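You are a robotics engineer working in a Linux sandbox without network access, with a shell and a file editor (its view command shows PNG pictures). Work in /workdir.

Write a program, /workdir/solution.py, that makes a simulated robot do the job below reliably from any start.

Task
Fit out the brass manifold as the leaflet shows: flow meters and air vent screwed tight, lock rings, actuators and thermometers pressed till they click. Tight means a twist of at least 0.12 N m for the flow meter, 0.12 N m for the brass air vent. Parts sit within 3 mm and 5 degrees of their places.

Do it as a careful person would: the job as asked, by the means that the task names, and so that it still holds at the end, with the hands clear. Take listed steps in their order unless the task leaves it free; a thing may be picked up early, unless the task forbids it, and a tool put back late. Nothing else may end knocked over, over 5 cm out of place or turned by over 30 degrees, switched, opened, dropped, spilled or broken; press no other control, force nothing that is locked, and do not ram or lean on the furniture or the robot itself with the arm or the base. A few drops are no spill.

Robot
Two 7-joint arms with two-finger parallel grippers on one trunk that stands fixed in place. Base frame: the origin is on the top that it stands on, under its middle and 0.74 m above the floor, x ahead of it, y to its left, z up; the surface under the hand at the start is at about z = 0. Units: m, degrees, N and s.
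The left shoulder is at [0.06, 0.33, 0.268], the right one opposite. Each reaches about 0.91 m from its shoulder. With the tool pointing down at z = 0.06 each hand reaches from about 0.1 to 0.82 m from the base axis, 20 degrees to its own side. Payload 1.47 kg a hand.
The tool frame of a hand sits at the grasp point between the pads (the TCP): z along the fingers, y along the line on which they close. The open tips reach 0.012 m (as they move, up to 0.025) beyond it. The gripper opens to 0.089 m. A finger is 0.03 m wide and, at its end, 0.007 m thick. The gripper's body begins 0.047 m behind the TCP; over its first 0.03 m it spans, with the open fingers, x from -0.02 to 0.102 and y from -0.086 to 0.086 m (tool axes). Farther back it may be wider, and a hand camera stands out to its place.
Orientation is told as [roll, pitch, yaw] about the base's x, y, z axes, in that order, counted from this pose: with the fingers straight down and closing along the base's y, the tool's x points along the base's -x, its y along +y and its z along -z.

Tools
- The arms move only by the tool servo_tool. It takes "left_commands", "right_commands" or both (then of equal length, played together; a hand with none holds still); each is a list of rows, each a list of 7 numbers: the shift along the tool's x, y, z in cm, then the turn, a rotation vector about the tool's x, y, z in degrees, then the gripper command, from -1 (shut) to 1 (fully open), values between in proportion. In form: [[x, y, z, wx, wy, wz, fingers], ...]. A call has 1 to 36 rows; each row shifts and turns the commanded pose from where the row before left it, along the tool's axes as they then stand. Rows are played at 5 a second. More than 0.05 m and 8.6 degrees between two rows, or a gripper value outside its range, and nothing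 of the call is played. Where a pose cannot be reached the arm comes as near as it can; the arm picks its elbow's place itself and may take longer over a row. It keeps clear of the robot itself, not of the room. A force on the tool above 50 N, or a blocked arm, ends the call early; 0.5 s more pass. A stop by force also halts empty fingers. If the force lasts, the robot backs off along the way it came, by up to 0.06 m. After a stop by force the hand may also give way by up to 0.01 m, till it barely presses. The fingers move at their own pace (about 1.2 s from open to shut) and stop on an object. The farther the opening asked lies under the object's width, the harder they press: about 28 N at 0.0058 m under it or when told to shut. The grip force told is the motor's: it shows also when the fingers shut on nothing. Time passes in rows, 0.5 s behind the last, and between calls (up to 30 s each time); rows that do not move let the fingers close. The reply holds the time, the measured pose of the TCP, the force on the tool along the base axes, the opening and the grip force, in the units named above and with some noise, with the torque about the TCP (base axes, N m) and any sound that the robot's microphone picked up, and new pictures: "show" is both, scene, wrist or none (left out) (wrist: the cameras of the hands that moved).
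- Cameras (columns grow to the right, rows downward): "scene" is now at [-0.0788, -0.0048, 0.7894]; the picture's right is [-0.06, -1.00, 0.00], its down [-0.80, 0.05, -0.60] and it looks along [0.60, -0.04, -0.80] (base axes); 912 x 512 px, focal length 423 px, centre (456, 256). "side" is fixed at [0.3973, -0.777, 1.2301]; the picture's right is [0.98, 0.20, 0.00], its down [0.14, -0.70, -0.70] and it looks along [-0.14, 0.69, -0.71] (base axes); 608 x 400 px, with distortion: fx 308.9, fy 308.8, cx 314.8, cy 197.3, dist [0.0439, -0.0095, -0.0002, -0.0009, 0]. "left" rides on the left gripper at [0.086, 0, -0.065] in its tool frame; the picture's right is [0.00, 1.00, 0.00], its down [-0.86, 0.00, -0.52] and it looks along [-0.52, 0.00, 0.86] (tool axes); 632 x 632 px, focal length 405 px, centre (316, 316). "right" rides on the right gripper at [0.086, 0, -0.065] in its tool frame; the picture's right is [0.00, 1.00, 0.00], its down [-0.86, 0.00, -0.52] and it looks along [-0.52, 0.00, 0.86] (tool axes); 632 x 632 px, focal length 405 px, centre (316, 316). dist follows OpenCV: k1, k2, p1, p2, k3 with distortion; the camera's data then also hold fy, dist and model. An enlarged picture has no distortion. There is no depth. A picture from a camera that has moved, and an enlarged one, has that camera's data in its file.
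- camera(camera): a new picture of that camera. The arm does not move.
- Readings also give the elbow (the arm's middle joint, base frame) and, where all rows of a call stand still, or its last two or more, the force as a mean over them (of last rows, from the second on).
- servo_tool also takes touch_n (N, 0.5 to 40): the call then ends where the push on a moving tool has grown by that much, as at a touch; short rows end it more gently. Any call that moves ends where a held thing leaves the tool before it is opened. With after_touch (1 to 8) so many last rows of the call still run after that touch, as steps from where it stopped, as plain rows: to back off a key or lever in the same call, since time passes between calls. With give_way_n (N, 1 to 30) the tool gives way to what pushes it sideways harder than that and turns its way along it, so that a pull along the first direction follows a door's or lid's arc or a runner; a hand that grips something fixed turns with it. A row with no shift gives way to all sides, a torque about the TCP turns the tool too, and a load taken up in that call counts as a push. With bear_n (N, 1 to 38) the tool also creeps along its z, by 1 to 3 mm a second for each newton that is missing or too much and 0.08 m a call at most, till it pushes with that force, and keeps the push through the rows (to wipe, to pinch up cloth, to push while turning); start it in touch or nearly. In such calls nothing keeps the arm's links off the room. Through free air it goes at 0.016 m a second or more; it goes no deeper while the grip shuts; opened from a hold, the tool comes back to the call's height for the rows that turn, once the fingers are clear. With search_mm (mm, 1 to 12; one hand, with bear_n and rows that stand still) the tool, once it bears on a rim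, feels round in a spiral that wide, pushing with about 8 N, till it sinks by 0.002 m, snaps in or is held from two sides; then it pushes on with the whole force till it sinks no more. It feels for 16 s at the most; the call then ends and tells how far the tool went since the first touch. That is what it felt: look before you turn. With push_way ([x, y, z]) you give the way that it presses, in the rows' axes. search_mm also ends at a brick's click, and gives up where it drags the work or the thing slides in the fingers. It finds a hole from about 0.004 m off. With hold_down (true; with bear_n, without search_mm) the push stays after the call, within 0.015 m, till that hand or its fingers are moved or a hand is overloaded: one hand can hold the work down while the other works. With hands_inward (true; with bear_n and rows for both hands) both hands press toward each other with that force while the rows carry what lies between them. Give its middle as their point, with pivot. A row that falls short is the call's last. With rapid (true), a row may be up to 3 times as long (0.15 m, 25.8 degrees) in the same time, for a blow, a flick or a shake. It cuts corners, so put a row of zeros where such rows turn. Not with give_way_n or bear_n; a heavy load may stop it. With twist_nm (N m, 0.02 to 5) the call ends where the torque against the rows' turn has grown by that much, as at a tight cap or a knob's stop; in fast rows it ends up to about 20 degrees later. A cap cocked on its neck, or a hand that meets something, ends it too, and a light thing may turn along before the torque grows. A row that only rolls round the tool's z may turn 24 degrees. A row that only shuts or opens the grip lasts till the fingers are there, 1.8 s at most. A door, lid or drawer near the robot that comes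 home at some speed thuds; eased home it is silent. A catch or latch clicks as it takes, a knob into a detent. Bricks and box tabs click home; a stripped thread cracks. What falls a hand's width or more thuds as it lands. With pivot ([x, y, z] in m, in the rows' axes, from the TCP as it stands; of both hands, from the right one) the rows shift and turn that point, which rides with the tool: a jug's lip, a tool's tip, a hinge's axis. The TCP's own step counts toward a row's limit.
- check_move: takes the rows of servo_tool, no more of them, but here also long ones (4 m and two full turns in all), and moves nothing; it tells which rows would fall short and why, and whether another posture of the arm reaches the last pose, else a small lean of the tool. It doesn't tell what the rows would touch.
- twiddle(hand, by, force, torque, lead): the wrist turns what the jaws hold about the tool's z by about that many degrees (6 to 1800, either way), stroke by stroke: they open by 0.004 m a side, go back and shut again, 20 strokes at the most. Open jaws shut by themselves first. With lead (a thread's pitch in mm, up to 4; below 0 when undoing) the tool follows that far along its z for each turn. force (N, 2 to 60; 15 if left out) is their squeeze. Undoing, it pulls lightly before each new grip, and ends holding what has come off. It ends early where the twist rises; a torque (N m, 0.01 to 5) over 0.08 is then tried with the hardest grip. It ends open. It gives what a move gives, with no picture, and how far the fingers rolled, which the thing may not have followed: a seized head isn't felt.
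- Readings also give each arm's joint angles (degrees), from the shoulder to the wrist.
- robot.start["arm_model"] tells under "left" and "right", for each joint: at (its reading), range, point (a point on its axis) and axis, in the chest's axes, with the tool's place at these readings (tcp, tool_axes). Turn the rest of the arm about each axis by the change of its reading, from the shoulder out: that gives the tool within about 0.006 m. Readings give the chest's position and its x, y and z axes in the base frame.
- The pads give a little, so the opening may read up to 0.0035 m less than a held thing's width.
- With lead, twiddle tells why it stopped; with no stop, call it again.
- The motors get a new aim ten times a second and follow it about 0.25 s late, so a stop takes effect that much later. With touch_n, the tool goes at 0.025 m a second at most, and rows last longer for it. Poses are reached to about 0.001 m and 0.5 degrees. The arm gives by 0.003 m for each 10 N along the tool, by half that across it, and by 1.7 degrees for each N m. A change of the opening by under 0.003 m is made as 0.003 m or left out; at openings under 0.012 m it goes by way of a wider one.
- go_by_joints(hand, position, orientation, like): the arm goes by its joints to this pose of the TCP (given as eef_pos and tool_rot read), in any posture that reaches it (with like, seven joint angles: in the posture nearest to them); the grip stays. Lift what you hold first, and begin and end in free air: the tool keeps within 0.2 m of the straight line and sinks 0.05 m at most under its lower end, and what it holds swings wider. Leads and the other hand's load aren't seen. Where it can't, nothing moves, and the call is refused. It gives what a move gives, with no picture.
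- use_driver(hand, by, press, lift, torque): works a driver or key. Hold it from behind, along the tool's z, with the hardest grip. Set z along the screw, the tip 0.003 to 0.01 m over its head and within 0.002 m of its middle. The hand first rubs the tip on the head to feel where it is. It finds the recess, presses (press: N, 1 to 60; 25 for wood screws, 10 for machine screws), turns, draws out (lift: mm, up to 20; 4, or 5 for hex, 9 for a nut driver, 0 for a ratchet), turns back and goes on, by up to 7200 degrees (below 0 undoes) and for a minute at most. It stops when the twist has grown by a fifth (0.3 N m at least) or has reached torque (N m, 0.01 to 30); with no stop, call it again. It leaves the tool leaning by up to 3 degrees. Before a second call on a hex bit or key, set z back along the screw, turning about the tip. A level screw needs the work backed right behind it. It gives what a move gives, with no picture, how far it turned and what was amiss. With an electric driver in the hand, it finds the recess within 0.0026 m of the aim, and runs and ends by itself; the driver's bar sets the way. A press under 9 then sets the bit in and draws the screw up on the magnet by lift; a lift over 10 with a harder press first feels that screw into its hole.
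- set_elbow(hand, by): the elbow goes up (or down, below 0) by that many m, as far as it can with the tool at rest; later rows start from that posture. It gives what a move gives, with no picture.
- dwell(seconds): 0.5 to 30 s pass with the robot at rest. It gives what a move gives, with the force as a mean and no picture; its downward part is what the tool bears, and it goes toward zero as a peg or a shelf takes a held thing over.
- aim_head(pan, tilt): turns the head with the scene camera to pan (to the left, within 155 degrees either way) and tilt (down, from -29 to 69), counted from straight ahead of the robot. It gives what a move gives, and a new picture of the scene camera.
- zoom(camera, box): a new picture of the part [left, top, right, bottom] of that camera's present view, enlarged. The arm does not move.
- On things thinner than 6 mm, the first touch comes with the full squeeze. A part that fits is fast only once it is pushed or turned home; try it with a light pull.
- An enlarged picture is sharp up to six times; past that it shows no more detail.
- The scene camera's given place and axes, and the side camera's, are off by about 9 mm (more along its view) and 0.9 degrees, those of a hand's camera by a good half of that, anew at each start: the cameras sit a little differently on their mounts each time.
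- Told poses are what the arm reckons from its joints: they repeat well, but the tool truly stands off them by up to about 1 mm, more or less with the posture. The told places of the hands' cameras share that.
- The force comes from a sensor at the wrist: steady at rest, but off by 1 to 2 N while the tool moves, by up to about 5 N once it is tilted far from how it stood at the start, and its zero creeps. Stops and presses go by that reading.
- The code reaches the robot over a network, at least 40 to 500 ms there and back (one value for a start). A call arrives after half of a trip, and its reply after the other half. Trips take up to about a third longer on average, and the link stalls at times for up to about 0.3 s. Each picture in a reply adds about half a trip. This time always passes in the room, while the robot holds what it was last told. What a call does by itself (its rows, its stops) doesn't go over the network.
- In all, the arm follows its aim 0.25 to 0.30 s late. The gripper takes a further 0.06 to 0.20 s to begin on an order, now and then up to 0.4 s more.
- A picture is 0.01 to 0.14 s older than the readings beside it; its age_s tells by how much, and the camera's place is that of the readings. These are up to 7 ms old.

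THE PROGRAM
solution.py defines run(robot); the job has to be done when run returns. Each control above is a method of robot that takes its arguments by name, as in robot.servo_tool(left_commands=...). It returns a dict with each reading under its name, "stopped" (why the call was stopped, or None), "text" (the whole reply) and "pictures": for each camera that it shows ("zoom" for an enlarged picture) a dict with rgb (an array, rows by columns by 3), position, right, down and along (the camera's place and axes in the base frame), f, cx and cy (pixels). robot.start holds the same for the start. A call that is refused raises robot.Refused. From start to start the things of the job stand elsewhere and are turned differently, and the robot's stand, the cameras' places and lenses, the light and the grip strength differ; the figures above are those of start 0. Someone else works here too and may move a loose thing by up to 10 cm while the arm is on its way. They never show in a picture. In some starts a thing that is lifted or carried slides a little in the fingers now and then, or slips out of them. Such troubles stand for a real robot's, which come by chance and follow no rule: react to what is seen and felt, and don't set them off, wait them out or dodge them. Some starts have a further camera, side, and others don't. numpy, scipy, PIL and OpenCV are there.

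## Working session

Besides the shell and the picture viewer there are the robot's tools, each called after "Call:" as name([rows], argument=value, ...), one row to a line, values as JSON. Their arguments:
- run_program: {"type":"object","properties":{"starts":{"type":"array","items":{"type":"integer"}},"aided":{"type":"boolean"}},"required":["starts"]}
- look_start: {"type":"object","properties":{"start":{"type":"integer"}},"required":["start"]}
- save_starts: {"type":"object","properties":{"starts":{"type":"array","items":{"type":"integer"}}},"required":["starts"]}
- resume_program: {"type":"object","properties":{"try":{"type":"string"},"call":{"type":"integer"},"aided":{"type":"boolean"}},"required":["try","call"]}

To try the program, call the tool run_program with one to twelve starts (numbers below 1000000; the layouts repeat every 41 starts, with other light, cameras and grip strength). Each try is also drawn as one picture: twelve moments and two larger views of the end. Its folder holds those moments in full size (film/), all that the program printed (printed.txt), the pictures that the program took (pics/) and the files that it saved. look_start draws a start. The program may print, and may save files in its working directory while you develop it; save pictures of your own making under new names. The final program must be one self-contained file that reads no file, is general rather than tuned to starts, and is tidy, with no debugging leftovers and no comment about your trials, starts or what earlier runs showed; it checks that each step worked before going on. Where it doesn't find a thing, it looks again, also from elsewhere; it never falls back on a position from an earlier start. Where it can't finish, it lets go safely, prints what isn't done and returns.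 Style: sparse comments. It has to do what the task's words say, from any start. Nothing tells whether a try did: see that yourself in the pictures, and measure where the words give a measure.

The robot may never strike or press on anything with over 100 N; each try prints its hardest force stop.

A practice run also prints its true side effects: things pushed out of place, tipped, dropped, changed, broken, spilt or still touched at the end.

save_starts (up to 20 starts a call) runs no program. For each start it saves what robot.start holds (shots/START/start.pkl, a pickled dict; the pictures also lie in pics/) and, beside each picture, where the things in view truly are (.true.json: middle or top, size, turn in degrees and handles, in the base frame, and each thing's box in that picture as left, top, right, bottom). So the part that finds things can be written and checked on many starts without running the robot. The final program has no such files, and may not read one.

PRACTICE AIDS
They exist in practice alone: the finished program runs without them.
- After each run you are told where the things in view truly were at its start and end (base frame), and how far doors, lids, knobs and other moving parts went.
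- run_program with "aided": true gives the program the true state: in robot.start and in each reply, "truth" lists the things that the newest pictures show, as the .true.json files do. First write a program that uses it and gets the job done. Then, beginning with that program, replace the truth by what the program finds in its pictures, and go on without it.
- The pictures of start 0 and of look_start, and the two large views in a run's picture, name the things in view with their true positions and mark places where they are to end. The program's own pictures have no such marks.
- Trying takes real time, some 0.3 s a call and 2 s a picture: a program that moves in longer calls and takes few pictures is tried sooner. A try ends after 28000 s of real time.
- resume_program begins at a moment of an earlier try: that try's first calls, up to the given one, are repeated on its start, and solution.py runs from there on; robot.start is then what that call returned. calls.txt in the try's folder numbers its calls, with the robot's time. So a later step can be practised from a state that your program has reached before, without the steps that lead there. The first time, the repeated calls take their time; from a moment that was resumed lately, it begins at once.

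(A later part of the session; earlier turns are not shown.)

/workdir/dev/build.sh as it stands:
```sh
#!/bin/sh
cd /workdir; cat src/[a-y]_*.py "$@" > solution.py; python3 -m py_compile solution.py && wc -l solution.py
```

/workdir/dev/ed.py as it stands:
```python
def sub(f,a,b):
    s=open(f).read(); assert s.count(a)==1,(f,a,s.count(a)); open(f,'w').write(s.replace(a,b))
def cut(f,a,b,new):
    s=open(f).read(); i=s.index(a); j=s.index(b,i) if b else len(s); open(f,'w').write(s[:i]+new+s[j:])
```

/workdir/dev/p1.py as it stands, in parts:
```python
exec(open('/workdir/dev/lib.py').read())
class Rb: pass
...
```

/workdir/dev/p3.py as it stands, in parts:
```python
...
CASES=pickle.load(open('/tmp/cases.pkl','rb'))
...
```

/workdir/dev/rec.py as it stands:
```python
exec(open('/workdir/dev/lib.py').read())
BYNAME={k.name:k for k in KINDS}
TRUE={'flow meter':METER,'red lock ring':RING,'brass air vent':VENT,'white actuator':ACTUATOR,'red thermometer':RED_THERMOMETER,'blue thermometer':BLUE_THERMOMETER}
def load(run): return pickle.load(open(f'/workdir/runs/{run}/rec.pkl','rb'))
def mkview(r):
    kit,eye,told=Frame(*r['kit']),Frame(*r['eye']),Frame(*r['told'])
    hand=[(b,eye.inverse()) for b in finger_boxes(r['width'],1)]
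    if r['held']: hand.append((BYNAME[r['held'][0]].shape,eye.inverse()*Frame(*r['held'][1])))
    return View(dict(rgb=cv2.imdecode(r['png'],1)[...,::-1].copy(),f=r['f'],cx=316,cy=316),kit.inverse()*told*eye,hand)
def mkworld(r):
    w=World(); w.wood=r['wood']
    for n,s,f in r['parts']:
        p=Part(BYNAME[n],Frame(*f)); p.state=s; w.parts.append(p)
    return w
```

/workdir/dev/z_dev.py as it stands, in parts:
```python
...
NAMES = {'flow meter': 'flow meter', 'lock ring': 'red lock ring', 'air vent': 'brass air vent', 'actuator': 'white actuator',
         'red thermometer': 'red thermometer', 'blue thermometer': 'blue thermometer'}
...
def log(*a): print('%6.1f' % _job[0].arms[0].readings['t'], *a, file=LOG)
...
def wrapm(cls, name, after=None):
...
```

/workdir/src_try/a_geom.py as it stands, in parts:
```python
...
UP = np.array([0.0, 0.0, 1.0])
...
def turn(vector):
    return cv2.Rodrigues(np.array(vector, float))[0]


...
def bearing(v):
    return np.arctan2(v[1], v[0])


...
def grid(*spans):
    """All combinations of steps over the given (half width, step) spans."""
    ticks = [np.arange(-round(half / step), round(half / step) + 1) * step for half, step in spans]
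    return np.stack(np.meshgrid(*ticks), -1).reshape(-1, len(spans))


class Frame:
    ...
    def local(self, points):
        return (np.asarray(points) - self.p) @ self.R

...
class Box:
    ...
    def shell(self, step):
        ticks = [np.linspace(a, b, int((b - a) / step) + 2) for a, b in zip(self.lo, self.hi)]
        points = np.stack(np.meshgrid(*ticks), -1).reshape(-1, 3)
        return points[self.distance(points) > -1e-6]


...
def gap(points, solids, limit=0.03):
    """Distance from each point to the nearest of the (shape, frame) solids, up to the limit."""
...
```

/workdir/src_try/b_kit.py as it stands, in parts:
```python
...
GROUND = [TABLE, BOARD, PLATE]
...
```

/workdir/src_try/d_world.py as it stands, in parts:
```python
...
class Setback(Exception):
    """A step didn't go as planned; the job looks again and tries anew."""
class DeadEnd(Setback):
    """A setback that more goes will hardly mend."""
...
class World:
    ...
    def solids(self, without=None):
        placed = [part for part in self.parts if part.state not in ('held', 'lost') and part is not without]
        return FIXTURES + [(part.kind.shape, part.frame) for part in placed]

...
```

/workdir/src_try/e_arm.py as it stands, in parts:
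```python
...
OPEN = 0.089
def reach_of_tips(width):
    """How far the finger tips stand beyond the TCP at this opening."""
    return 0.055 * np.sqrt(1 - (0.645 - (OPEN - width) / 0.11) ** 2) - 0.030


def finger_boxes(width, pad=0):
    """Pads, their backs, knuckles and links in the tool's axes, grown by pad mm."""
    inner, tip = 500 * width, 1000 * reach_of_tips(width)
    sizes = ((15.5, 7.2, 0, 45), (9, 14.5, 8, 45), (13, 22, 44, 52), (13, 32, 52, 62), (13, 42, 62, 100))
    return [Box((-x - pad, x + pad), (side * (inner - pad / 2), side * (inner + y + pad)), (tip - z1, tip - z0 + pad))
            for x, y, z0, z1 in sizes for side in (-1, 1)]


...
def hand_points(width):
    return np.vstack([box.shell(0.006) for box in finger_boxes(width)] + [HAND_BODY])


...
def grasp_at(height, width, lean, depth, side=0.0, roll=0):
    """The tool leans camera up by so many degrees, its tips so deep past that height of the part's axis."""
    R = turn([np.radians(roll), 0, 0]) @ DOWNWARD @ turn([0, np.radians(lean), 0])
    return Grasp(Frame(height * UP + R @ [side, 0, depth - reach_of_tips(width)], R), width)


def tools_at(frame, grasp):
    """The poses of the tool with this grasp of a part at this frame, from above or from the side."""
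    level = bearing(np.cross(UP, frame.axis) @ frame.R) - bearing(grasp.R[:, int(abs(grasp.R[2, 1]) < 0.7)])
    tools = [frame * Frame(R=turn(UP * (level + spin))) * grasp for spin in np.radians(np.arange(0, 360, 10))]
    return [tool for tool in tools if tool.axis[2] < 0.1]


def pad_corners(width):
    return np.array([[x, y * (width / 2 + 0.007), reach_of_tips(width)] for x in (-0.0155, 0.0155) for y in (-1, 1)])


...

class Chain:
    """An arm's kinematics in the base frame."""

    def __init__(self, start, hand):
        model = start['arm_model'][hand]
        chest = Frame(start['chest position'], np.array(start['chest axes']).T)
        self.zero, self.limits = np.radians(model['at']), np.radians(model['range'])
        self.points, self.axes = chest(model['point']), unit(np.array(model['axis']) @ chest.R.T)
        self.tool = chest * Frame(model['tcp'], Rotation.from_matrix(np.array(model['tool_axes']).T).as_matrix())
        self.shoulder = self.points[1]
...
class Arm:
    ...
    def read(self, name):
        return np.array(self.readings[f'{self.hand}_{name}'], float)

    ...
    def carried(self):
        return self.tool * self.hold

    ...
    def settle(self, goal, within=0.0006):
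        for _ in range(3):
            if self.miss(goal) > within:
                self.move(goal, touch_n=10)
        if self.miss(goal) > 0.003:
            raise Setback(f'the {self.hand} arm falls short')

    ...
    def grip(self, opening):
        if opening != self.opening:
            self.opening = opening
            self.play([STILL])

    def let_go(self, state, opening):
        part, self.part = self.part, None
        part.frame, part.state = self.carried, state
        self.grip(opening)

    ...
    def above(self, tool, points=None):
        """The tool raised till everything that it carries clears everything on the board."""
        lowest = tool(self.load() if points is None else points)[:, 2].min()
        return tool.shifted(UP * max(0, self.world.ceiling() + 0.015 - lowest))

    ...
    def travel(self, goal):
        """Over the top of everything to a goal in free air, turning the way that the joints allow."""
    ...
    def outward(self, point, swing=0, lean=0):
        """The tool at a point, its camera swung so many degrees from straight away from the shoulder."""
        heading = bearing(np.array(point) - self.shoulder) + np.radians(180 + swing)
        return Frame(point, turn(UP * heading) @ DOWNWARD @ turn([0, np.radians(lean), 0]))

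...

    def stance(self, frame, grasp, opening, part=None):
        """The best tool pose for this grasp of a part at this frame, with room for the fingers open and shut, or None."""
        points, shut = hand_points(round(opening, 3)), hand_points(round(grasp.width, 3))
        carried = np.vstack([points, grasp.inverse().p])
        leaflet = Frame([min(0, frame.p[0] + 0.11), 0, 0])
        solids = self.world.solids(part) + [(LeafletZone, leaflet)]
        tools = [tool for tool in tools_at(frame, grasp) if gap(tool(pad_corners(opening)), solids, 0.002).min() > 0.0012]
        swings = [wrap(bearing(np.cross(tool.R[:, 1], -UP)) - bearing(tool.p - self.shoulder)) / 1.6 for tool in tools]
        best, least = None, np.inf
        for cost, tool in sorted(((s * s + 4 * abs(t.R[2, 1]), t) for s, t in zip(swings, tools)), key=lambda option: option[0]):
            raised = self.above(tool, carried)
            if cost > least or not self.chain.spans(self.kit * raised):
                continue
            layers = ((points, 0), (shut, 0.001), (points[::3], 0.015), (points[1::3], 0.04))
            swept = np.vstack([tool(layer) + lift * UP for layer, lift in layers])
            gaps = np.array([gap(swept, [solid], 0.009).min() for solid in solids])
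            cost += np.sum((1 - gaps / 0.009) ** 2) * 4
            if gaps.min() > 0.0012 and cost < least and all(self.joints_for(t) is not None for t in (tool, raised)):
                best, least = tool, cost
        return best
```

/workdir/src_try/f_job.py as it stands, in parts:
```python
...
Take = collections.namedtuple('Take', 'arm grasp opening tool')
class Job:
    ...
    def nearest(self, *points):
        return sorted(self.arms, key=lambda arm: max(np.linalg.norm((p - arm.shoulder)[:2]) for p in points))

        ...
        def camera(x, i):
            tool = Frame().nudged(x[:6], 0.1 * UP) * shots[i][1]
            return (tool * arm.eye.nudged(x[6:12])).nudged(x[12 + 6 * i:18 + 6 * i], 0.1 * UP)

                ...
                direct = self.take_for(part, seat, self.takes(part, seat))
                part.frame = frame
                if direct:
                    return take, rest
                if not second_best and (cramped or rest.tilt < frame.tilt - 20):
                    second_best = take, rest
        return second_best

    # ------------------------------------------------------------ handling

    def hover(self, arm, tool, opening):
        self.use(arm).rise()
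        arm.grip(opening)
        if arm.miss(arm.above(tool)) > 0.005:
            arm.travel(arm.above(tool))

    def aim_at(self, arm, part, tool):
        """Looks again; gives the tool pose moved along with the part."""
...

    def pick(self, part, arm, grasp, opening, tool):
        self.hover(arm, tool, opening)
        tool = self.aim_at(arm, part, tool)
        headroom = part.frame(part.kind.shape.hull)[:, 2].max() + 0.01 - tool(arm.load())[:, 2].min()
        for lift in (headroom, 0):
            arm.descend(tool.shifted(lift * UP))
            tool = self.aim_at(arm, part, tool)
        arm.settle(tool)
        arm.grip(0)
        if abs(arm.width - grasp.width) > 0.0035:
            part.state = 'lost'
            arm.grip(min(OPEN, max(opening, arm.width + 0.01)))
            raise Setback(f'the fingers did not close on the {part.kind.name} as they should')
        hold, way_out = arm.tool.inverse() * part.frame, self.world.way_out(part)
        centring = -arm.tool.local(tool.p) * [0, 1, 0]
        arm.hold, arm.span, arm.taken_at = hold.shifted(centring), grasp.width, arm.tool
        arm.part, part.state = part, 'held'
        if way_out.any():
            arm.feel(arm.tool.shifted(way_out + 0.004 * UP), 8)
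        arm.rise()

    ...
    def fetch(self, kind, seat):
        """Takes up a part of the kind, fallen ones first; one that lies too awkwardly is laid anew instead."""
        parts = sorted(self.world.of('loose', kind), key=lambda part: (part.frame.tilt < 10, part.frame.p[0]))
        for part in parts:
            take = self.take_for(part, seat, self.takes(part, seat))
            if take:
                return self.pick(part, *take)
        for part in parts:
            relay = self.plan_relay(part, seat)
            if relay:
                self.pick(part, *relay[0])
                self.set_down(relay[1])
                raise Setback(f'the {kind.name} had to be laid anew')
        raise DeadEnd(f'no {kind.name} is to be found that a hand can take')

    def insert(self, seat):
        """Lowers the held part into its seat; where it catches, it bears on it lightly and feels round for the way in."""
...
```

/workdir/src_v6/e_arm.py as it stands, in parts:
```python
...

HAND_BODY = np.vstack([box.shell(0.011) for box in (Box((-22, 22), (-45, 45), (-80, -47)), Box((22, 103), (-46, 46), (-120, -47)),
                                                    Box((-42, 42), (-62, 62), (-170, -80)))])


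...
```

```bash
cd /workdir && rm -rf src_try && python3 - <<'E'
import sys; sys.path.insert(0,'/workdir/dev')
from ed import *
sub('src/e_arm.py',"""    sizes = ((15.5, 7.2, 0, 45), (9, 14.5, 8, 45), (13, 22, 44, 52), (13, 32, 52, 62), (13, 42, 62, 100))
""","""    sizes = ((15.5, 7.2, 0, 45), (9, 14.5, 8, 45), (13, 22, 44, 52), (13, 32, 52, 62), (13, 36, 62, 80),
             (7, min(50, 87 - inner), 62, 100))
""")
sub('src/e_arm.py',"""HAND_BODY = np.vstack([box.shell(0.011) for box in (Box((-22, 22), (-45, 45), (-80, -47)), Box((22, 103), (-46, 46), (-120, -47)),
                                                    Box((-42, 42), (-62, 62), (-170, -80)))])
""","""HOUSING = [Box((-21, 28), (-49, 49), (-85, -47)), Box((-27, 32), (-49, 49), (-115, -85)), Box((-37, 37), (-53, 53), (-170, -115)),
           Box((-57, -27), (-17, 17), (-122, -85))]
CAMERA_MOUNT = [Box((32, 72), (-8, 8), (-130, -90)), Box((72, 109), (-16, 16), (-102, -63))]
HAND_BODY = np.vstack([box.shell(0.009) for box in HOUSING + CAMERA_MOUNT])
""")
E
(OMP_NUM_THREADS=1 timeout 550 python3 dev/p3.py 0 0 2 8 10 20 > /tmp/a 2>&1 & (OMP_NUM_THREADS=1 python3 dev/p1.py > /tmp/c;  OMP_NUM_THREADS=1 timeout 400 python3 dev/p3.py 1 33 35) > /tmp/b 2>&1; wait); cat /tmp/a /tmp/b; cut -c1-100 /tmp/c; cat dev/z_drop.py
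```

```text
 0 0 flow meter [ 3. 48. 28.] t96 head  149 NONE takes 0 0 56s
 2 0 lock ring  [  18. -195.   25.] t90 head -130 NONE takes 0 0 22s
 8 0 blue therm [  6. 117.  29.] t48 head -153 NONE takes 0 0 32s
10 22 flow meter [ 21. -51.  47.] t42 head  -99 NONE takes 0 0 88s
20 10 actuator   [ 6. 46. 37.] t88 head  168 NONE takes 0 0 34s
33 11 blue therm [-3. 42. 33.] t176 head   46 RELAY left w8 lean 180 tool t176 [0. 0.] to t180 [-70. 230.  47.] 184s
35 114 lock ring  [ -13. -145.   23.] t0 head    0 DIRECT left w27 lean 0 [0. 0.] 2s
[0.47 0.   0.  ]
   flow meter right lean 0 depth 6 side -0 0.014 swing -25 3 0.2s ['left', 'right']
   flow meter right lean 0 depth 6 side -0 0.014 swing -3 -3 0.2s ['left', 'right']
   flow meter right lean 0 depth 6 side -0 0.014 swing -11 2 0.2s ['left', 'right']
   lock ring right lean 0 depth 6 side -0 0.014 swing -4 3 0.7s (0, 'left')
   lock ring right lean 0 depth 6 side -0 0.014 swing -3 -3 0.7s (0, 'left')
   lock ring right lean 0 depth 6 side -0 0.014 swing -3 2 0.7s (0, 'left')
   air vent right lean 0 depth 6 side -0 0.014 swing 3 -1 0.2s ['left', 'right']
   actuator left lean 0 depth 6 side -0 0.014 swing -3 -1 0.1s (0, 'left')
   actuator left lean 0 depth 6 side -0 0.014 swing 4 -35 0.2s (0, 'left')
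   actuator left lean 0 depth 6 side -0 0.014 swing 2 -39 0.2s (0, 'left')
   red thermometer left lean 0 depth 6 side -0 0.014 swing 2 1 0.3s (0, 'left')
   blue thermometer left lean 0 depth 6 side -0 0.014 swing 2 4 0.3s (0, 'left')
[0.57 0.   0.  ]
   flow meter right lean 0 depth 6 side -0 0.014 swing -22 0 0.2s ['left', 'right']
   flow meter right lean 0 depth 6 side -0 0.014 swing -0 4 0.2s ['left', 'right']
   flow meter right lean 0 depth 6 side -0 0.014 swing -9 8 0.2s ['left', 'right']
   lock ring right lean 0 depth 6 side -0 0.014 swing -3 0 0.6s (0, 'left')
   lock ring right lean 0 depth 6 side -0 0.014 swing -3 4 0.7s (0, 'left')
   lock ring right lean 0 depth 6 side -0 0.014 swing -2 8 0.6s (0, 'left')
   air vent right lean 0 depth 6 side -0 0.014 swing -3 -4 0.2s ['left', 'right']
   actuator left lean 0 depth 6 side -0 0.014 swing 4 4 0.1s (0, 'right')
   actuator left lean 0 depth 6 side -0 0.014 swing 2 -40 0.2s (0, 'left')
   actuator left lean 0 depth 6 side -0 0.014 swing 0 -44 0.2s (0, 'left')
   red thermometer left lean 0 depth 6 side -0 0.014 swing 1 4 0.3s (0, 'left')
   blue thermometer left lean 11 depth 3 side 0 0.014 swing -28 -2 0.8s (0, 'right')
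[0.67 0.   0.  ]
   flow meter right lean 0 depth 6 side -0 0.014 swing -20 -4 0.2s ['left', 'right']
   flow meter right lean 0 depth 6 side -0 0.014 swing 1 9 0.3s ['left', 'right']
   flow meter right lean 11 depth 6 side 0 0.014 swing -18 3 0.4s ['left', 'right']
   lock ring right lean 0 depth 6 side -0 0.014 swing -3 -4 0.7s (0, 'left')
   lock ring right lean 0 depth 6 side -0 0.014 swing -2 9 0.7s (0, 'left')
   lock ring right lean 0 depth 6 side -3 0.014 swing -2 3 1.6s (0, 'left')
   air vent right lean 11 depth 6 side 0 0.014 swing -1 1 0.3s ['left']
   actuator left lean 23 depth 6 side -0 0.014 swing 21 -10 0.6s (24, 'left')
   actuator left lean 23 depth 6 side -0 0.014 swing 10 -44 0.6s (24, 'left')
   actuator left lean 11 depth 6 side 0 0.014 swing -1 -47 0.4s (24, 'left')
   red thermometer left lean 11 depth 3 side 0 0.014 swing 1 -1 0.8s (0, 'right')
   blue thermometer left lean 34 depth 3 side 9 0.014 swing -29 4 2.6s (12, 'right')
[0.474 0.262 0.   ]
   flow meter left lean 0 depth 6 side -0 0.014 swing 9 -3 0.2s ['left', 'right']
   flow meter left lean 0 depth 6 side -0 0.014 swing 4 1 0.2s ['left', 'right']
   flow meter left lean 0 depth 6 side -0 0.014 swing -0 4 0.2s ['left', 'right']
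   lock ring left lean 0 depth 6 side -0 0.014 swing 3 -3 0.7s (0, 'left')
   lock ring left lean 11 depth 3 side -0 0.014 swing -2 1 0.8s (0, 'left')
   lock ring left lean 11 depth 3 side -0 0.014 swing 3 4 0.8s (0, 'left')
   air vent left lean 0 depth 6 side -0 0.014 swing 5 -0 0.2s ['left']
   actuator left lean 11 depth 6 side 0 0.014 swing -117 3 3.2s (0, 'left')
   actuator left lean 0 depth 6 side -0 0.014 swing 5 -21 0.2s (0, 'left')
   actuator left lean 0 depth 6 side -0 0.014 swing -1 -26 0.2s (0, 'left')
   red thermometer left lean 0 depth 6 side -0 0.014 swing 5 -3 0.3s (0, 'left')
   blue thermometer left lean 0 depth 6 side -0 0.014 swing 6 -3 0.3s (0, 'left')


# ================================================================ development: deliberate drops
DROP = dict(left=None, kinds=None)
_rng = [None]
_play = Arm.play
def play(self, rows, **options):
    if self.part and DROP['left'] is not None and options.get('show') is None and self.carried.p[2] > 0 and any(np.any(r) for r in rows):
        if DROP['left'] >= len(rows):
            DROP['left'] -= len(rows)
        else:
            n, DROP['left'] = DROP['left'], None
            part = self.part
            f0, f1 = 2 * self.opening / OPEN - 1, 2 * (part.kind.width + 0.012) / OPEN - 1
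            rr = [[float(v) for v in (*row[:3] * 100, *np.degrees(row[3:]), f0 if i < n else f1)] for i, row in enumerate((list(rows) + [STILL] * 4)[:n + 4])][:36]
            self.call('servo_tool', **{f'{self.hand}_commands': rr, 'show': 'none'})
            at_ = self.carried.p * 1000
            try:
                self.call('servo_tool', **{f'{self.hand}_commands': [[0, 0, 0, 0, 0, 0, 1.0]], 'show': 'none'})
                self.move(self.tool.shifted(UP * 0.0)) if False else None
            finally:
                self.part = None
                part.frame, part.state = self.tool * self.hold, 'lost'
                self.opening = OPEN
                self.robot.dwell(seconds=2)
                T = self.robot.camera(camera='scene').get('truth', [])
                known = [p for p in self.world.parts if p is not part and p.kind is part.kind]
                for t in T:
                    if t['name'] == NAMES[part.kind.name]:
                        c = self.kit.local(np.array(t['centre']))
                        if all(np.linalg.norm(c - p.middle) > 0.012 for p in known):
                            log('DROPPED', part.kind.name, 'from', at_.round(), 'to', (c * 1000).round(), 'tilt', t['tilt'])
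                            break
                else:
                    log('DROPPED', part.kind.name, 'from', at_.round(), 'to NOWHERE')
            raise Setback('deliberate drop')
    return _play(self, rows, **options)
Arm.play = play
GIVEN_UP = []
def missing(self, kind):
    return sum(step[0] is kind for step in LEAFLET) - GIVEN_UP.count(kind) > sum(part.kind is kind and part.state != 'lost' for part in self.parts)
World.missing = missing
_insert = Job.insert
def job_run(self):
    rng = np.random.default_rng(int(abs(self.arms[0].readings['left_eef_pos'][0]) * 1e5))
    self.persist(self.prepare, goes=3)
    empty = []
    for kind, x, y in LEAFLET:
        if kind is RING and y in empty or not any(p.kind is kind and p.state != 'fast' for p in self.world.parts):
            continue
        DROP['left'] = int(rng.integers(0, 24))
        ok = self.persist(self.fit, kind, at(x, y, 1000 * kind.rest), goes=7)
        log('RESULT', kind.name, ok)
        DROP['left'] = None
        if not ok:
            self.persist(self.set_down, goes=2)
            if kind is METER: empty.append(y)
            for p in self.world.of('lost', kind) + self.world.of('seated', kind) + [p for p in self.world.of('loose', kind) if p.frame.tilt > 8][:1]:
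                GIVEN_UP.append(kind)
                if p.state == 'lost': self.world.parts.remove(p)
                else: p.state, p.kind = 'junk', copy.copy(p.kind)
    for arm in self.arms: self.persist(arm.park, goes=2)
import copy
Job.run = job_run
```

```bash
cd /workdir && grep -h "== align" runs/01[3467]_*/log.txt | awk '{print ($5=="False")?"fail":"ok"}' | sort | uniq -c; grep -B1 "== align.*False" runs/01[3467]_*/log.txt | grep VIEW | awk '{print $1,$3,$4,$5,$6,$7,$8}' | head -20; grep -h "== align" runs/01[3467]_*/log.txt | grep -v False | python3 -c "
import sys,re,numpy as np
v=np.array([[float(x) for x in re.findall(r'-?\d+\.\d*',l.split('s [',1)[1])[:3]] for l in sys.stdin]); n=np.hypot(v[:,0],v[:,1]); print(np.percentile(n,[50,80,90,95,99]))"
```

```text
      5 fail
    889 ok
runs/013_start11/log.txt- VIEW 42 ['set_down', 'bring', 'look_at_manifold'] 
runs/013_start11/log.txt-1633.3 86 ['set_down', 'bring', 'look_at_manifold']  
runs/013_start14/log.txt-1993.8 132 ['set_down', 'bring', 'look_at_manifold']  
runs/013_start36/log.txt- VIEW 27 ['set_down', 'bring', 'look_at_manifold'] 
runs/014_start27/log.txt- VIEW 51 ['set_down', 'bring', 'look_at_manifold'] 
[ 0.31622777  2.07868188  6.40826764  9.65245949 14.07801558]
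```

```bash
cd /workdir && rm -rf src_v7 && cp -r src src_v7 && python3 - <<'E'
import sys; sys.path.insert(0,'/workdir/dev')
from ed import *
sub('src/e_arm.py','''    def stance(self, frame, grasp, opening, part=None):
''','''    def stance(self, frame, grasp, opening, part=None, tools=None):
''')
sub('src/e_arm.py','''        tools = [tool for tool in tools_at(frame, grasp) if gap(tool(pad_corners(opening)), solids, 0.002).min() > 0.0012]
''','''        tools = [tool for tool in tools or tools_at(frame, grasp) if gap(tool(pad_corners(opening)), solids, 0.002).min() > 0.0012]
''')
sub('src/e_arm.py','''class Chain:
''','''def squeezes(kind, frame):
    """Places round a fallen part, each with a grasp and an opening, at which the fingers shut on it askew or off its middle."""
    hull, middle = frame(kind.shape.hull[::2]), frame(kind.shape.middle)
    for heading, shift, rise, lean in itertools.product(range(0, 360, 15), range(-30, 31, 10), (0, 6, 12, 22), (0, 20)):
        R, grasp = turn(UP * np.radians(heading)), grasp_at(0, kind.width, lean, 0)
        place = Frame(middle + R @ [0, shift / 1000, rise / 1000], R)
        x, y, z = (place * grasp).local(hull).T
        for opening in (0.04, 0.052, 0.064, 0.076, OPEN):
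            depth = reach_of_tips(opening) - z
            if np.abs(y[(np.abs(x) < 0.017) & (depth > -0.002)]).max(initial=0) < opening / 2 - 0.001:
                if np.mean((np.abs(x) < 0.014) & (depth > 0.001)) > 0.1:
                    yield place, grasp, opening
                break


class Chain:
''')
sub('src/d_world.py','''    def missing(self, kind):
''','''    def crowding(self, part, points):
        """How closely each point, and the air over it, is hemmed in by things other than the part."""
        column = points[:, None] + np.outer((0, 0.03, 0.06), UP)
        walls = [solid for solid in self.solids(part) if solid[0] not in GROUND]
        return sum((1 - gap(column, [wall], 0.08).min(1) / 0.08) ** 2 for wall in walls)

    def missing(self, kind):
''')
sub('src/f_job.py','''    # ------------------------------------------------------------ handling
''','''    def plan_shove(self, part):
        """A take that only squares up a boxed-in part and shoves it to where there is more room, or None."""
        options = list(squeezes(part.kind, part.frame))
        points = np.reshape([place.p for place, _, _ in options], (-1, 3))
        costs = self.world.crowding(part, points * [1, 1, 0] + part.middle * UP) + 15 * points[:, 2]
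        for i, arm in itertools.product(np.argsort(costs, kind='stable'), self.nearest(part.middle)):
            place, grasp, opening = options[i]
            tool = arm.stance(place, grasp, opening, part, [place * grasp])
            if tool:
                return Take(arm, grasp, opening, tool)
        return None

    # ------------------------------------------------------------ handling
''')
sub('src/f_job.py','''    def pick(self, part, arm, grasp, opening, tool):
        self.hover(arm, tool, opening)
''','''    def shut_on(self, part, arm, opening, tool):
        self.hover(arm, tool, opening)
''')
sub('src/f_job.py','''        arm.settle(tool)
        arm.grip(0)
        if abs(arm.width''','''        arm.settle(tool)
        arm.grip(0)
        return tool

    def shove(self, part, arm, _, opening, tool):
        self.shut_on(part, arm, opening, tool)
        part.state = 'lost'
        arm.grip(min(OPEN, arm.width + 0.008))

    def pick(self, part, arm, grasp, opening, tool):
        tool = self.shut_on(part, arm, opening, tool)
        if abs(arm.width''')
sub('src/f_job.py','''        raise DeadEnd(f'no {kind.name} is to be found that a hand can take')
''','''        for part in parts:
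            take = self.plan_shove(part)
            if take:
                self.shove(part, *take)
                raise Setback(f'the {kind.name} had to be shoved clear')
        raise DeadEnd(f'no {kind.name} is to be found that a hand can take')
''')
E
cat > dev/p9.py <<'E'
exec(open('/workdir/dev/p3.py').read().split("for n,(name")[0])
for n in map(int,sys.argv[1:]):
    name,kit,parts,i=CASES[n]
    j=Job(rb)
    for a in j.arms: a.kit=Frame(*kit)
    j.world=mkworld(dict(wood=0,parts=parts))
    for a in j.arms: a.world=j.world
    part=j.world.parts[i]; k=part.kind
    head='%2d %s %-10s %s t%.0f head %4.0f'%(n,name,k.name[:10],(part.middle*1000).round(),part.frame.tilt,np.degrees(bearing(part.frame.axis)))
    t=time.time(); r=j.plan_shove(part)
    if r: print(head,r.arm.hand,'open %.0f'%(r.opening*1000),'tips',(r.tool([0,0,reach_of_tips(r.grasp.width)])*1000).round(),'closing %.0f'%np.degrees(bearing(r.tool.R[:,1])),'t%.0f'%r.tool.tilt,'%.0fs'%(time.time()-t),flush=True)
    else: print(head,None,len(list(squeezes(k,part.frame))),'%.0fs'%(time.time()-t))
E
OMP_NUM_THREADS=1 python3 dev/p9.py 0 2 8 10 20
```

```text
 0 0 flow meter [ 3. 48. 28.] t96 head  149 None 102 0s
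 2 0 lock ring  [  18. -195.   25.] t90 head -130 right open 52 tips [   8. -198.   31.] closing -165 t180 1s
 8 0 blue therm [  6. 117.  29.] t48 head -153 None 699 2s
10 22 flow meter [ 21. -51.  47.] t42 head  -99 right open 76 tips [ 21. -41.  59.] closing -90 t160 0s
20 10 actuator   [ 6. 46. 37.] t88 head  168 None 325 1s
```

```bash
cd /workdir && cat > dev/p10.py <<'E'
exec(open('/workdir/dev/p3.py').read().split("for n,(name")[0])
def nm(s): return ('box',(s[0].lo*1000).astype(int).tolist(),(s[0].hi*1000).astype(int).tolist()) if isinstance(s[0],Box) else ('lathe',(s[1].p*1000).round().tolist())
for n in map(int,sys.argv[1:]):
    name,kit,parts,i=CASES[n]
    j=Job(rb)
    for a in j.arms: a.kit=Frame(*kit)
    j.world=mkworld(dict(wood=0,parts=parts))
    part=j.world.parts[i]; k=part.kind; H=part.frame(k.shape.hull)*1000
    print(n,k.name,H.min(0).round(),H.max(0).round())
    S=j.world.solids(part); res=[]
    for place,g,o in squeezes(k,part.frame):
        tool=place*g; P=np.vstack([hand_points(round(o,3)),hand_points(round(g.width,3))]); W=tool(P)
        gs=[gap(W,[s],0.009) for s in S]; m=int(np.argmin([x.min() for x in gs]))
        res.append((gs[m].min()*1000,(place.p*1000).round(),round(np.degrees(bearing(place.R[:,1]))),round(tool.tilt),o,nm(S[m]),(P[gs[m].argmin()]*1000).round()))
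    for r in sorted(res,key=lambda r:-r[0])[:6]: print('   %.1f'%r[0],*r[1:])
E
OMP_NUM_THREADS=1 python3 dev/p10.py 0 8 20
```

```text
0 flow meter [-29.  24.  16.] [36. 71. 42.]
   -5.1 [-2. 39. 28.] -120 180 0.052 ('box', [-90, 74, 16], [90, 96, 55]) [ -9. -40.   4.]
   -5.1 [-2. 39. 28.] 60 180 0.052 ('box', [-90, 74, 16], [90, 96, 55]) [ 9. 40.  4.]
   -5.9 [ 0. 38. 28.] -105 180 0.052 ('box', [-90, 74, 16], [90, 96, 55]) [ -9. -40.   4.]
   -5.9 [ 0. 38. 28.] 75 180 0.052 ('box', [-90, 74, 16], [90, 96, 55]) [ 9. 40.  4.]
   -6.4 [ 3. 38. 34.] 90 160 0.04 ('lathe', [55.0, 0.0, 108.0]) [-21. -40. -55.]
   -8.4 [ 3. 38. 28.] 90 160 0.052 ('lathe', [55.0, 50.0, 108.0]) [-21.  13. -55.]
8 blue thermometer [-19.  93.  16.] [ 20. 135.  55.]
   -1.0 [-1. 88. 35.] 75 180 0.089 ('lathe', [55.0, 50.0, 94.0]) [-57. -17. -85.]
   -2.8 [ 21. 143.  35.] -120 160 0.089 ('box', [-90, 74, 16], [90, 96, 55]) [16. 52. 12.]
   -2.8 [ 6. 97. 29.] 90 180 0.089 ('box', [-90, 74, 16], [90, 96, 55]) [-16. -20.   1.]
   -2.8 [ 6. 97. 35.] 90 180 0.076 ('box', [-90, 74, 16], [90, 96, 55]) [-16. -20.  13.]
   -2.8 [ 6. 97. 35.] -90 180 0.076 ('box', [-90, 74, 16], [90, 96, 55]) [-16.  20.  13.]
   -3.1 [ 20. 131.  41.] -135 160 0.064 ('box', [38, -135, 55], [72, 145, 89]) [ 16. -20.   7.]
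20 actuator [-23.  20.  16.] [36. 71. 60.]
   -3.9 [ 6. 26. 37.] 90 180 0.089 ('box', [-90, 74, 16], [90, 96, 55]) [-16.  52.  12.]
   -3.9 [ 6. 26. 37.] -90 180 0.089 ('box', [-90, 74, 16], [90, 96, 55]) [-16. -52.  12.]
   -4.1 [ 6. 46. 49.] 75 160 0.052 ('box', [-90, 74, 16], [90, 96, 55]) [ 0. 33. 22.]
   -4.3 [ 6. 46. 49.] 105 180 0.052 ('box', [-90, 74, 16], [90, 96, 55]) [-16.  30.  22.]
   -4.3 [ 6. 46. 49.] -75 180 0.052 ('box', [-90, 74, 16], [90, 96, 55]) [  5. -33.  22.]
   -4.4 [ 3. 37. 43.] 75 180 0.064 ('box', [-90, 74, 16], [90, 96, 55]) [16. 39. 20.]
```

```bash
cd /workdir && python3 - <<'E'
import sys; sys.path.insert(0,'/workdir/dev')
from ed import *
cut('src/e_arm.py','def squeezes(kind, frame):','class Chain:','''def squeezes(kind, frame):
    """Places round a fallen part, each with a grasp and an opening, from which the fingers catch it as they shut."""
    hull, middle, width = frame(kind.shape.hull[::2]), frame(kind.shape.middle), min(kind.width, kind.shape.height)
    shifts = grid((0.012, 0.012), (0.03, 0.0075), (0.008, 0.004)) + 0.009 * UP
    for heading, shift, lean in itertools.product(range(0, 360, 15), shifts, (0, 20)):
        R, grasp = turn(UP * np.radians(heading)), grasp_at(0, width, lean, 0)
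        place = Frame(middle + R @ shift, R)
        x, y, z = (place * grasp).local(hull).T
        caught = np.abs(y[(np.abs(x) < 0.015) & (z < reach_of_tips(width) - 0.003)])
        for opening in (0.04, 0.052, 0.064, 0.076, OPEN) if len(caught) > 0.04 * len(hull) else ():
            under = np.abs(y[(np.abs(x) < 0.017) & (z < reach_of_tips(opening) + 0.002)])
            if max(under.max(initial=0) + 0.001, caught.max()) < opening / 2:
                yield place, grasp, opening


''')
E
sed -n '/^def squeezes/,/^class Chain/p' src/e_arm.py | tail -5; OMP_NUM_THREADS=1 python3 dev/p9.py 0 2 8 10 20
```

```text
            if max(under.max(initial=0) + 0.001, caught.max()) < opening / 2:
                yield place, grasp, opening


class Chain:
 0 0 flow meter [ 3. 48. 28.] t96 head  149 left open 76 tips [ 3. 18. 33.] closing 90 t180 1s
 2 0 lock ring  [  18. -195.   25.] t90 head -130 left open 52 tips [   6. -195.   26.] closing 90 t180 3s
 8 0 blue therm [  6. 117.  29.] t48 head -153 left open 89 tips [ 19. 147.  38.] closing -135 t180 1s
10 22 flow meter [ 21. -51.  47.] t42 head  -99 right open 89 tips [  6. -40.  48.] closing -75 t180 1s
20 10 actuator   [ 6. 46. 37.] t88 head  168 left open 89 tips [ 6. 24. 46.] closing 90 t180 1s
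```

```bash
cd /workdir && python3 - <<'E'
s=open('dev/z_drop.py').read()
tail=s[s.index('GIVEN_UP = []'):]
head='''

# ================================================================ development: deliberate drops between the bars
DROP = dict(left=None)
wrapm(Job, 'shove'); wrapm(Job, 'plan_shove', lambda s, a, r: r and 'open %.0f tips %s closing %.0f t%.0f' % (r.opening * 1000, r.tool([0, 0, reach_of_tips(r.grasp.width)]) * 1000, np.degrees(bearing(r.tool.R[:, 1])), r.tool.tilt) or 'none')
_insert0 = Job.insert
def insert(self, seat):
    if DROP['left'] is None:
        return _insert0(self, seat)
    rng, DROP['left'] = np.random.default_rng(DROP['left']), None
    arm = self.holder; part = arm.part
    spot = np.array([rng.uniform(-8, 8), rng.choice([rng.uniform(-50, 50), rng.uniform(-50, 50), rng.uniform(-145, -110), rng.uniform(110, 140)]), 0]) / 1000
    R = turn(np.r_[rng.normal(0, 0.12, 2), 0]) @ arm.outward(spot, 0, 12).R
    goal = arm.above(Frame(spot - R @ arm.hold(part.kind.shape.middle), R))
    arm.travel(goal)
    at_ = arm.carried.p * 1000
    arm.let_go('lost', OPEN)
    arm.robot.dwell(seconds=2)
    known = [p for p in self.world.parts if p is not part and p.kind is part.kind]
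    for t in arm.robot.camera(camera='scene').get('truth', []) + arm.robot.camera(camera=arm.hand).get('truth', []):
        if t['name'] == NAMES[part.kind.name]:
            c = arm.kit.local(np.array(t['centre']))
            if all(np.linalg.norm(c - p.middle) > 0.012 for p in known):
                log('DROPPED', part.kind.name, 'from', at_.round(), 'to', (c * 1000).round(), 'tilt', t['tilt'])
                break
    else:
        log('DROPPED', part.kind.name, 'from', at_.round(), 'to NOWHERE')
    raise Setback('deliberate drop')
Job.insert = insert
'''
tail=tail.replace("int(rng.integers(0, 24))","int(rng.integers(0, 100000))").replace("goes=7","goes=9")
open('dev/z_drop2.py','w').write(head+tail)
E
dev/build.sh dev/z_dev.py dev/z_drop2.py
```

```text
1723 solution.py
```

Call:
run_program(starts=[41,42,43], aided=true)

```text
start 41: the program ran to its end; ended at 4460 s after 1153 calls; force stops 0; side effects: actuator was dropped, not set down; actuator was dropped, not set down; air vent was dropped, not set down; picture: runs/021_start41/film.png
truly, at the start (base frame, m): red lock ring middle [0.55, -0.305, 0.019], turned 90.0 degrees; flow meter middle [0.56, -0.23, 0.05], turned 90.0 degrees; flow meter middle [0.5, -0.23, 0.05], turned 90.0 degrees; white actuator middle [0.395, 0.225, 0.039], turned 90.0 degrees; red lock ring middle [0.485, -0.305, 0.019], turned 90.0 degrees; red lock ring middle [0.42, -0.305, 0.019], turned 90.0 degrees; brass air vent middle [0.38, -0.23, 0.047], turned 90.0 degrees; flow meter middle [0.44, -0.23, 0.05], turned 90.0 degrees; white actuator middle [0.555, 0.225, 0.039], turned 90.0 degrees; red thermometer middle [0.54, 0.315, 0.036], turned 90.0 degrees; white actuator middle [0.475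, 0.225, 0.039], turned 90.0 degrees; blue thermometer middle [0.46, 0.315, 0.036], turned 90.0 degrees; brass manifold middle [0.47, -0.003, 0.061], turned 90.0 degrees; manifold kit board middle [0.47, 0.0, 0.019], turned 90.0 degrees; manifold leaflet middle [0.177, 0.005, 0.133], turned 84.0 degrees
truly, at the end (base frame, m): red lock ring middle [0.415, 0.0, 0.124], turned 167.0 degrees; flow meter middle [0.415, 0.0, 0.125], turned 136.0 degrees; flow meter middle [0.507, -0.028, 0.028], turned -12.0 degrees; white actuator middle [0.461, 0.041, 0.037], turned 21.0 degrees; red lock ring middle [0.415, 0.05, 0.124], turned 139.0 degrees; red lock ring middle [0.469, -0.109, 0.023], turned 116.0 degrees; brass air vent middle [0.415, 0.116, 0.122], turned 87.0 degrees; flow meter middle [0.415, 0.05, 0.125], turned 140.0 degrees; white actuator middle [0.458, -0.033, 0.037], turned -146.0 degrees; red thermometer middle [0.416, -0.116, 0.108], turned 141.0 degrees; white actuator middle [0.525, -0.05, 0.122], turned 67.0 degrees; blue thermometer middle [0.48, -0.003, 0.029], turned -24.0 degrees
back: the flow meter is no longer where it was.
Setback: the flow meter is no longer where it was.
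Setback: the flow meter had to be shoved clear.
Setback: no flow meter is to be found that a hand can take.
Setback: deliberate drop.
Setback: deliberate drop.
Setback: the lock ring had to be shoved clear.
Setback: the lock ring had to be laid anew.
Setback: the finger tips missed the lock ring.
Setback: deliberate drop.
Setback: the left hand met something on its way down.
Setback: the air vent had to be shoved clear.
Setback: the air vent had to be shoved clear.
Setback: the air vent had to be laid anew.
Setback: the air vent is no longer where it was.
Setback: deliberate drop.
Setback: deliberate drop.
solution.py:443: RuntimeWarning: Mean of empty slice.
  self.points, self.tangents, self.share = points[lined], tangents[lined], lined.mean()
  ret = ret.dtype.type(ret / rcount)
Setback: the actuator is no longer where it was.
Setback: the actuator had to be shoved clear.
Setback: the actuator had to be shoved clear.
Setback: the actuator had to be shoved clear.
Setback: the actuator had to be shoved clear.
Setback: the left hand met something on its way down.
Setback: the left arm was stopped: stopped in row 1 (left hand): the force on the tool changed by as much as was asked; the commanded pose now lies on the row's line, as far along as the tool got.
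Setback: the left arm falls short.
Setback: the actuator had to be shoved clear.
Setback: the actuator had to be shoved clear.
Setback: the actuator had to be shoved clear.
Setback: the left arm falls short.
Setback: the left arm falls short.
Setback: the actuator had to be shoved clear.
Setback: the actuator had to be shoved clear.
Setback: the actuator had to be shoved clear.
Setback: the actuator had to be shoved clear.
Setback: deliberate drop.
Setback: deliberate drop.
Setback: the blue thermometer had to be shoved clear.
Setback: the blue thermometer had to be shoved clear.
Setback: the blue thermometer had to be shoved clear.
Setback: the blue thermometer had to be shoved clear.
Setback: the blue thermometer had to be shoved clear.
Setback: the blue thermometer had to be shoved clear.
Setback: the blue thermometer had to be shoved clear.
Setback: no blue thermometer is to be found that a hand can take.
t 4459.7 cpu 4051

start 42: the program ran to its end; ended at 2512 s after 844 calls; force stops 0; side effects: actuator was dropped, not set down; air vent was dropped, not set down; actuator was dropped, not set down; picture: runs/021_start42/film.png
truly, at the start (base frame, m): red lock ring middle [0.65, -0.305, 0.019], turned 90.0 degrees; flow meter middle [0.66, -0.23, 0.05], turned 90.0 degrees; flow meter middle [0.6, -0.23, 0.05], turned 90.0 degrees; white actuator middle [0.495, 0.225, 0.039], turned 90.0 degrees; red lock ring middle [0.585, -0.305, 0.019], turned 90.0 degrees; red lock ring middle [0.52, -0.305, 0.019], turned 90.0 degrees; brass air vent middle [0.48, -0.23, 0.047], turned 90.0 degrees; flow meter middle [0.54, -0.23, 0.05], turned 90.0 degrees; white actuator middle [0.655, 0.225, 0.039], turned 90.0 degrees; red thermometer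 middle [0.64, 0.315, 0.036], turned 90.0 degrees; white actuator middle [0.575, 0.225, 0.039], turned 90.0 degrees; blue thermometer middle [0.56, 0.315, 0.036], turned 90.0 degrees; manifold leaflet middle [0.247, -0.038, 0.133], turned 83.0 degrees; brass manifold middle [0.57, -0.003, 0.061], turned 90.0 degrees; manifold kit board middle [0.57, 0.0, 0.019], turned 90.0 degrees
truly, at the end (base frame, m): red lock ring middle [0.515, -0.05, 0.124], turned 118.0 degrees; flow meter middle [0.574, -0.166, 0.024], turned -89.0 degrees; flow meter middle [0.515, 0.05, 0.125], turned 118.0 degrees; white actuator middle [0.549, 0.018, 0.037], turned -167.0 degrees; red lock ring middle [0.593, -0.057, 0.023], turned 98.0 degrees; red lock ring middle [0.515, 0.05, 0.124], turned -35.0 degrees; brass air vent middle [0.515, 0.116, 0.122], turned -102.0 degrees; flow meter middle [0.541, -0.197, 0.024], turned -101.0 degrees; white actuator middle [0.625, 0.0, 0.122], turned 59.0 degrees; red thermometer middle [0.515, -0.116, 0.107], turned -67.0 degrees; white actuator middle [0.625, -0.05, 0.122], turned 68.0 degrees; blue thermometer middle [0.588, 0.015, 0.028], turned 78.0 degrees
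Setback: deliberate drop.
Setback: deliberate drop.
Setback: the flow meter had to be shoved clear.
Setback: the flow meter had to be shoved clear.
Setback: the flow meter had to be shoved clear.
Setback: the flow meter had to be shoved clear.
Setback: the flow meter had to be shoved clear.
Setback: the flow meter had to be shoved clear.
Setback: the flow meter had to be shoved clear.
Setback: the flow meter had to be shoved clear.
Setback: deliberate drop.
Setback: deliberate drop.
Setback: deliberate drop.
Setback: the air vent is no longer where it was.
Setback: deliberate drop.
Setback: deliberate drop.
Setback: the actuator had to be shoved clear.
Setback: the actuator had to be shoved clear.
Setback: the actuator had to be shoved clear.
solution.py:443: RuntimeWarning: Mean of empty slice.
  self.points, self.tangents, self.share = points[lined], tangents[lined], lined.mean()
  ret = ret.dtype.type(ret / rcount)
Setback: the actuator is no longer where it was.
Setback: the actuator is no longer where it was.
Setback: the actuator is no longer where it was.
Setback: the actuator is no longer where it was.
Setback: the actuator is no longer where it was.
Setback: the actuator is no longer where it was.
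Setback: deliberate drop.
Setback: the red thermometer can not be brought to its place in this grip.
Setback: deliberate drop.
Setback: the blue thermometer had to be shoved clear.
Setback: the blue thermometer had to be shoved clear.
Setback: the blue thermometer had to be shoved clear.
Setback: the blue thermometer had to be shoved clear.
Setback: the blue thermometer had to be shoved clear.
Setback: the left hand met something on its way down.
Setback: the left hand met something on its way down.
Setback: the blue thermometer had to be shoved clear.
t 2512.2 cpu 1307

start 43: the program ran to its end; ended at 3864 s after 1145 calls; force stops 0; side effects: air vent was dropped, not set down; actuator was dropped, not set down; actuator was dropped, not set down; picture: runs/021_start43/film.png
truly, at the start (base frame, m): red lock ring middle [0.65, -0.305, 0.019], turned 90.0 degrees; flow meter middle [0.66, -0.23, 0.05], turned 90.0 degrees; flow meter middle [0.6, -0.23, 0.05], turned 90.0 degrees; white actuator middle [0.495, 0.225, 0.039], turned 90.0 degrees; red lock ring middle [0.585, -0.305, 0.019], turned 90.0 degrees; red lock ring middle [0.52, -0.305, 0.019], turned 90.0 degrees; brass air vent middle [0.48, -0.23, 0.047], turned 90.0 degrees; flow meter middle [0.54, -0.23, 0.05], turned 90.0 degrees; white actuator middle [0.655, 0.225, 0.039], turned 90.0 degrees; red thermometer middle [0.64, 0.315, 0.036], turned 90.0 degrees; white actuator middle [0.575, 0.225, 0.039], turned 90.0 degrees; blue thermometer middle [0.56, 0.315, 0.036], turned 90.0 degrees; manifold leaflet middle [0.252, 0.007, 0.133], turned 100.0 degrees; brass manifold middle [0.57, -0.004, 0.061], turned 90.0 degrees; manifold kit board middle [0.57, 0.0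, 0.019], turned 90.0 degrees
truly, at the end (base frame, m): red lock ring middle [0.515, 0.0, 0.124], turned -115.0 degrees; flow meter middle [0.515, 0.0, 0.125], turned -16.0 degrees; flow meter middle [0.515, 0.05, 0.125], turned 124.0 degrees; white actuator middle [0.625, -0.05, 0.122], turned -43.0 degrees; red lock ring middle [0.515, 0.05, 0.124], turned 124.0 degrees; red lock ring middle [0.568, -0.116, 0.023], turned 115.0 degrees; brass air vent middle [0.515, 0.116, 0.122], turned -128.0 degrees; flow meter middle [0.607, -0.036, 0.028], turned -13.0 degrees; white actuator middle [0.625, 0.0, 0.122], turned 26.0 degrees; red thermometer middle [0.572, 0.02, 0.032], turned -62.0 degrees; white actuator middle [0.625, 0.05, 0.122], turned 137.0 degrees; blue thermometer middle [0.573, -0.023, 0.036], turned 34.0 degrees
  ret = ret.dtype.type(ret / rcount)
Setback: the flow meter is no longer where it was.
Setback: the flow meter had to be shoved clear.
Setback: the flow meter had to be laid anew.
Setback: deliberate drop.
Setback: the flow meter had to be shoved clear.
Setback: the flow meter had to be shoved clear.
Setback: the flow meter had to be shoved clear.
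Setback: the flow meter had to be shoved clear.
Setback: the flow meter had to be shoved clear.
Setback: the flow meter had to be shoved clear.
Setback: deliberate drop.
Setback: deliberate drop.
Setback: deliberate drop.
Setback: the air vent had to be shoved clear.
Setback: the air vent had to be laid anew.
Setback: the air vent is no longer where it was.
Setback: deliberate drop.
Setback: the actuator slipped out of the fingers.
Setback: the actuator is no longer where it was.
Setback: the actuator is no longer where it was.
Setback: deliberate drop.
Setback: the actuator had to be laid anew.
Setback: deliberate drop.
Setback: the fingers did not close on the actuator as they should.
Setback: the fingers did not close on the actuator as they should.
Setback: the fingers did not close on the actuator as they should.
Setback: the fingers did not close on the actuator as they should.
Setback: the actuator slipped out of the fingers.
Setback: the fingers did not close on the actuator as they should.
Setback: deliberate drop.
Setback: the red thermometer had to be shoved clear.
Setback: the red thermometer had to be shoved clear.
Setback: the red thermometer had to be shoved clear.
Setback: the fingers did not close on the red thermometer as they should.
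Setback: the fingers did not close on the red thermometer as they should.
Setback: the left hand met something on its way down.
Setback: the fingers did not close on the red thermometer as they should.
Setback: the fingers did not close on the red thermometer as they should.
Setback: deliberate drop.
Setback: the blue thermometer had to be shoved clear.
Setback: the blue thermometer had to be shoved clear.
Setback: the blue thermometer had to be shoved clear.
Setback: the blue thermometer is no longer where it was.
Setback: the blue thermometer is no longer where it was.
Setback: the blue thermometer is no longer where it was.
Setback: the blue thermometer is no longer where it was.
Setback: the blue thermometer is no longer where it was.
t 3863.4 cpu 2886
```

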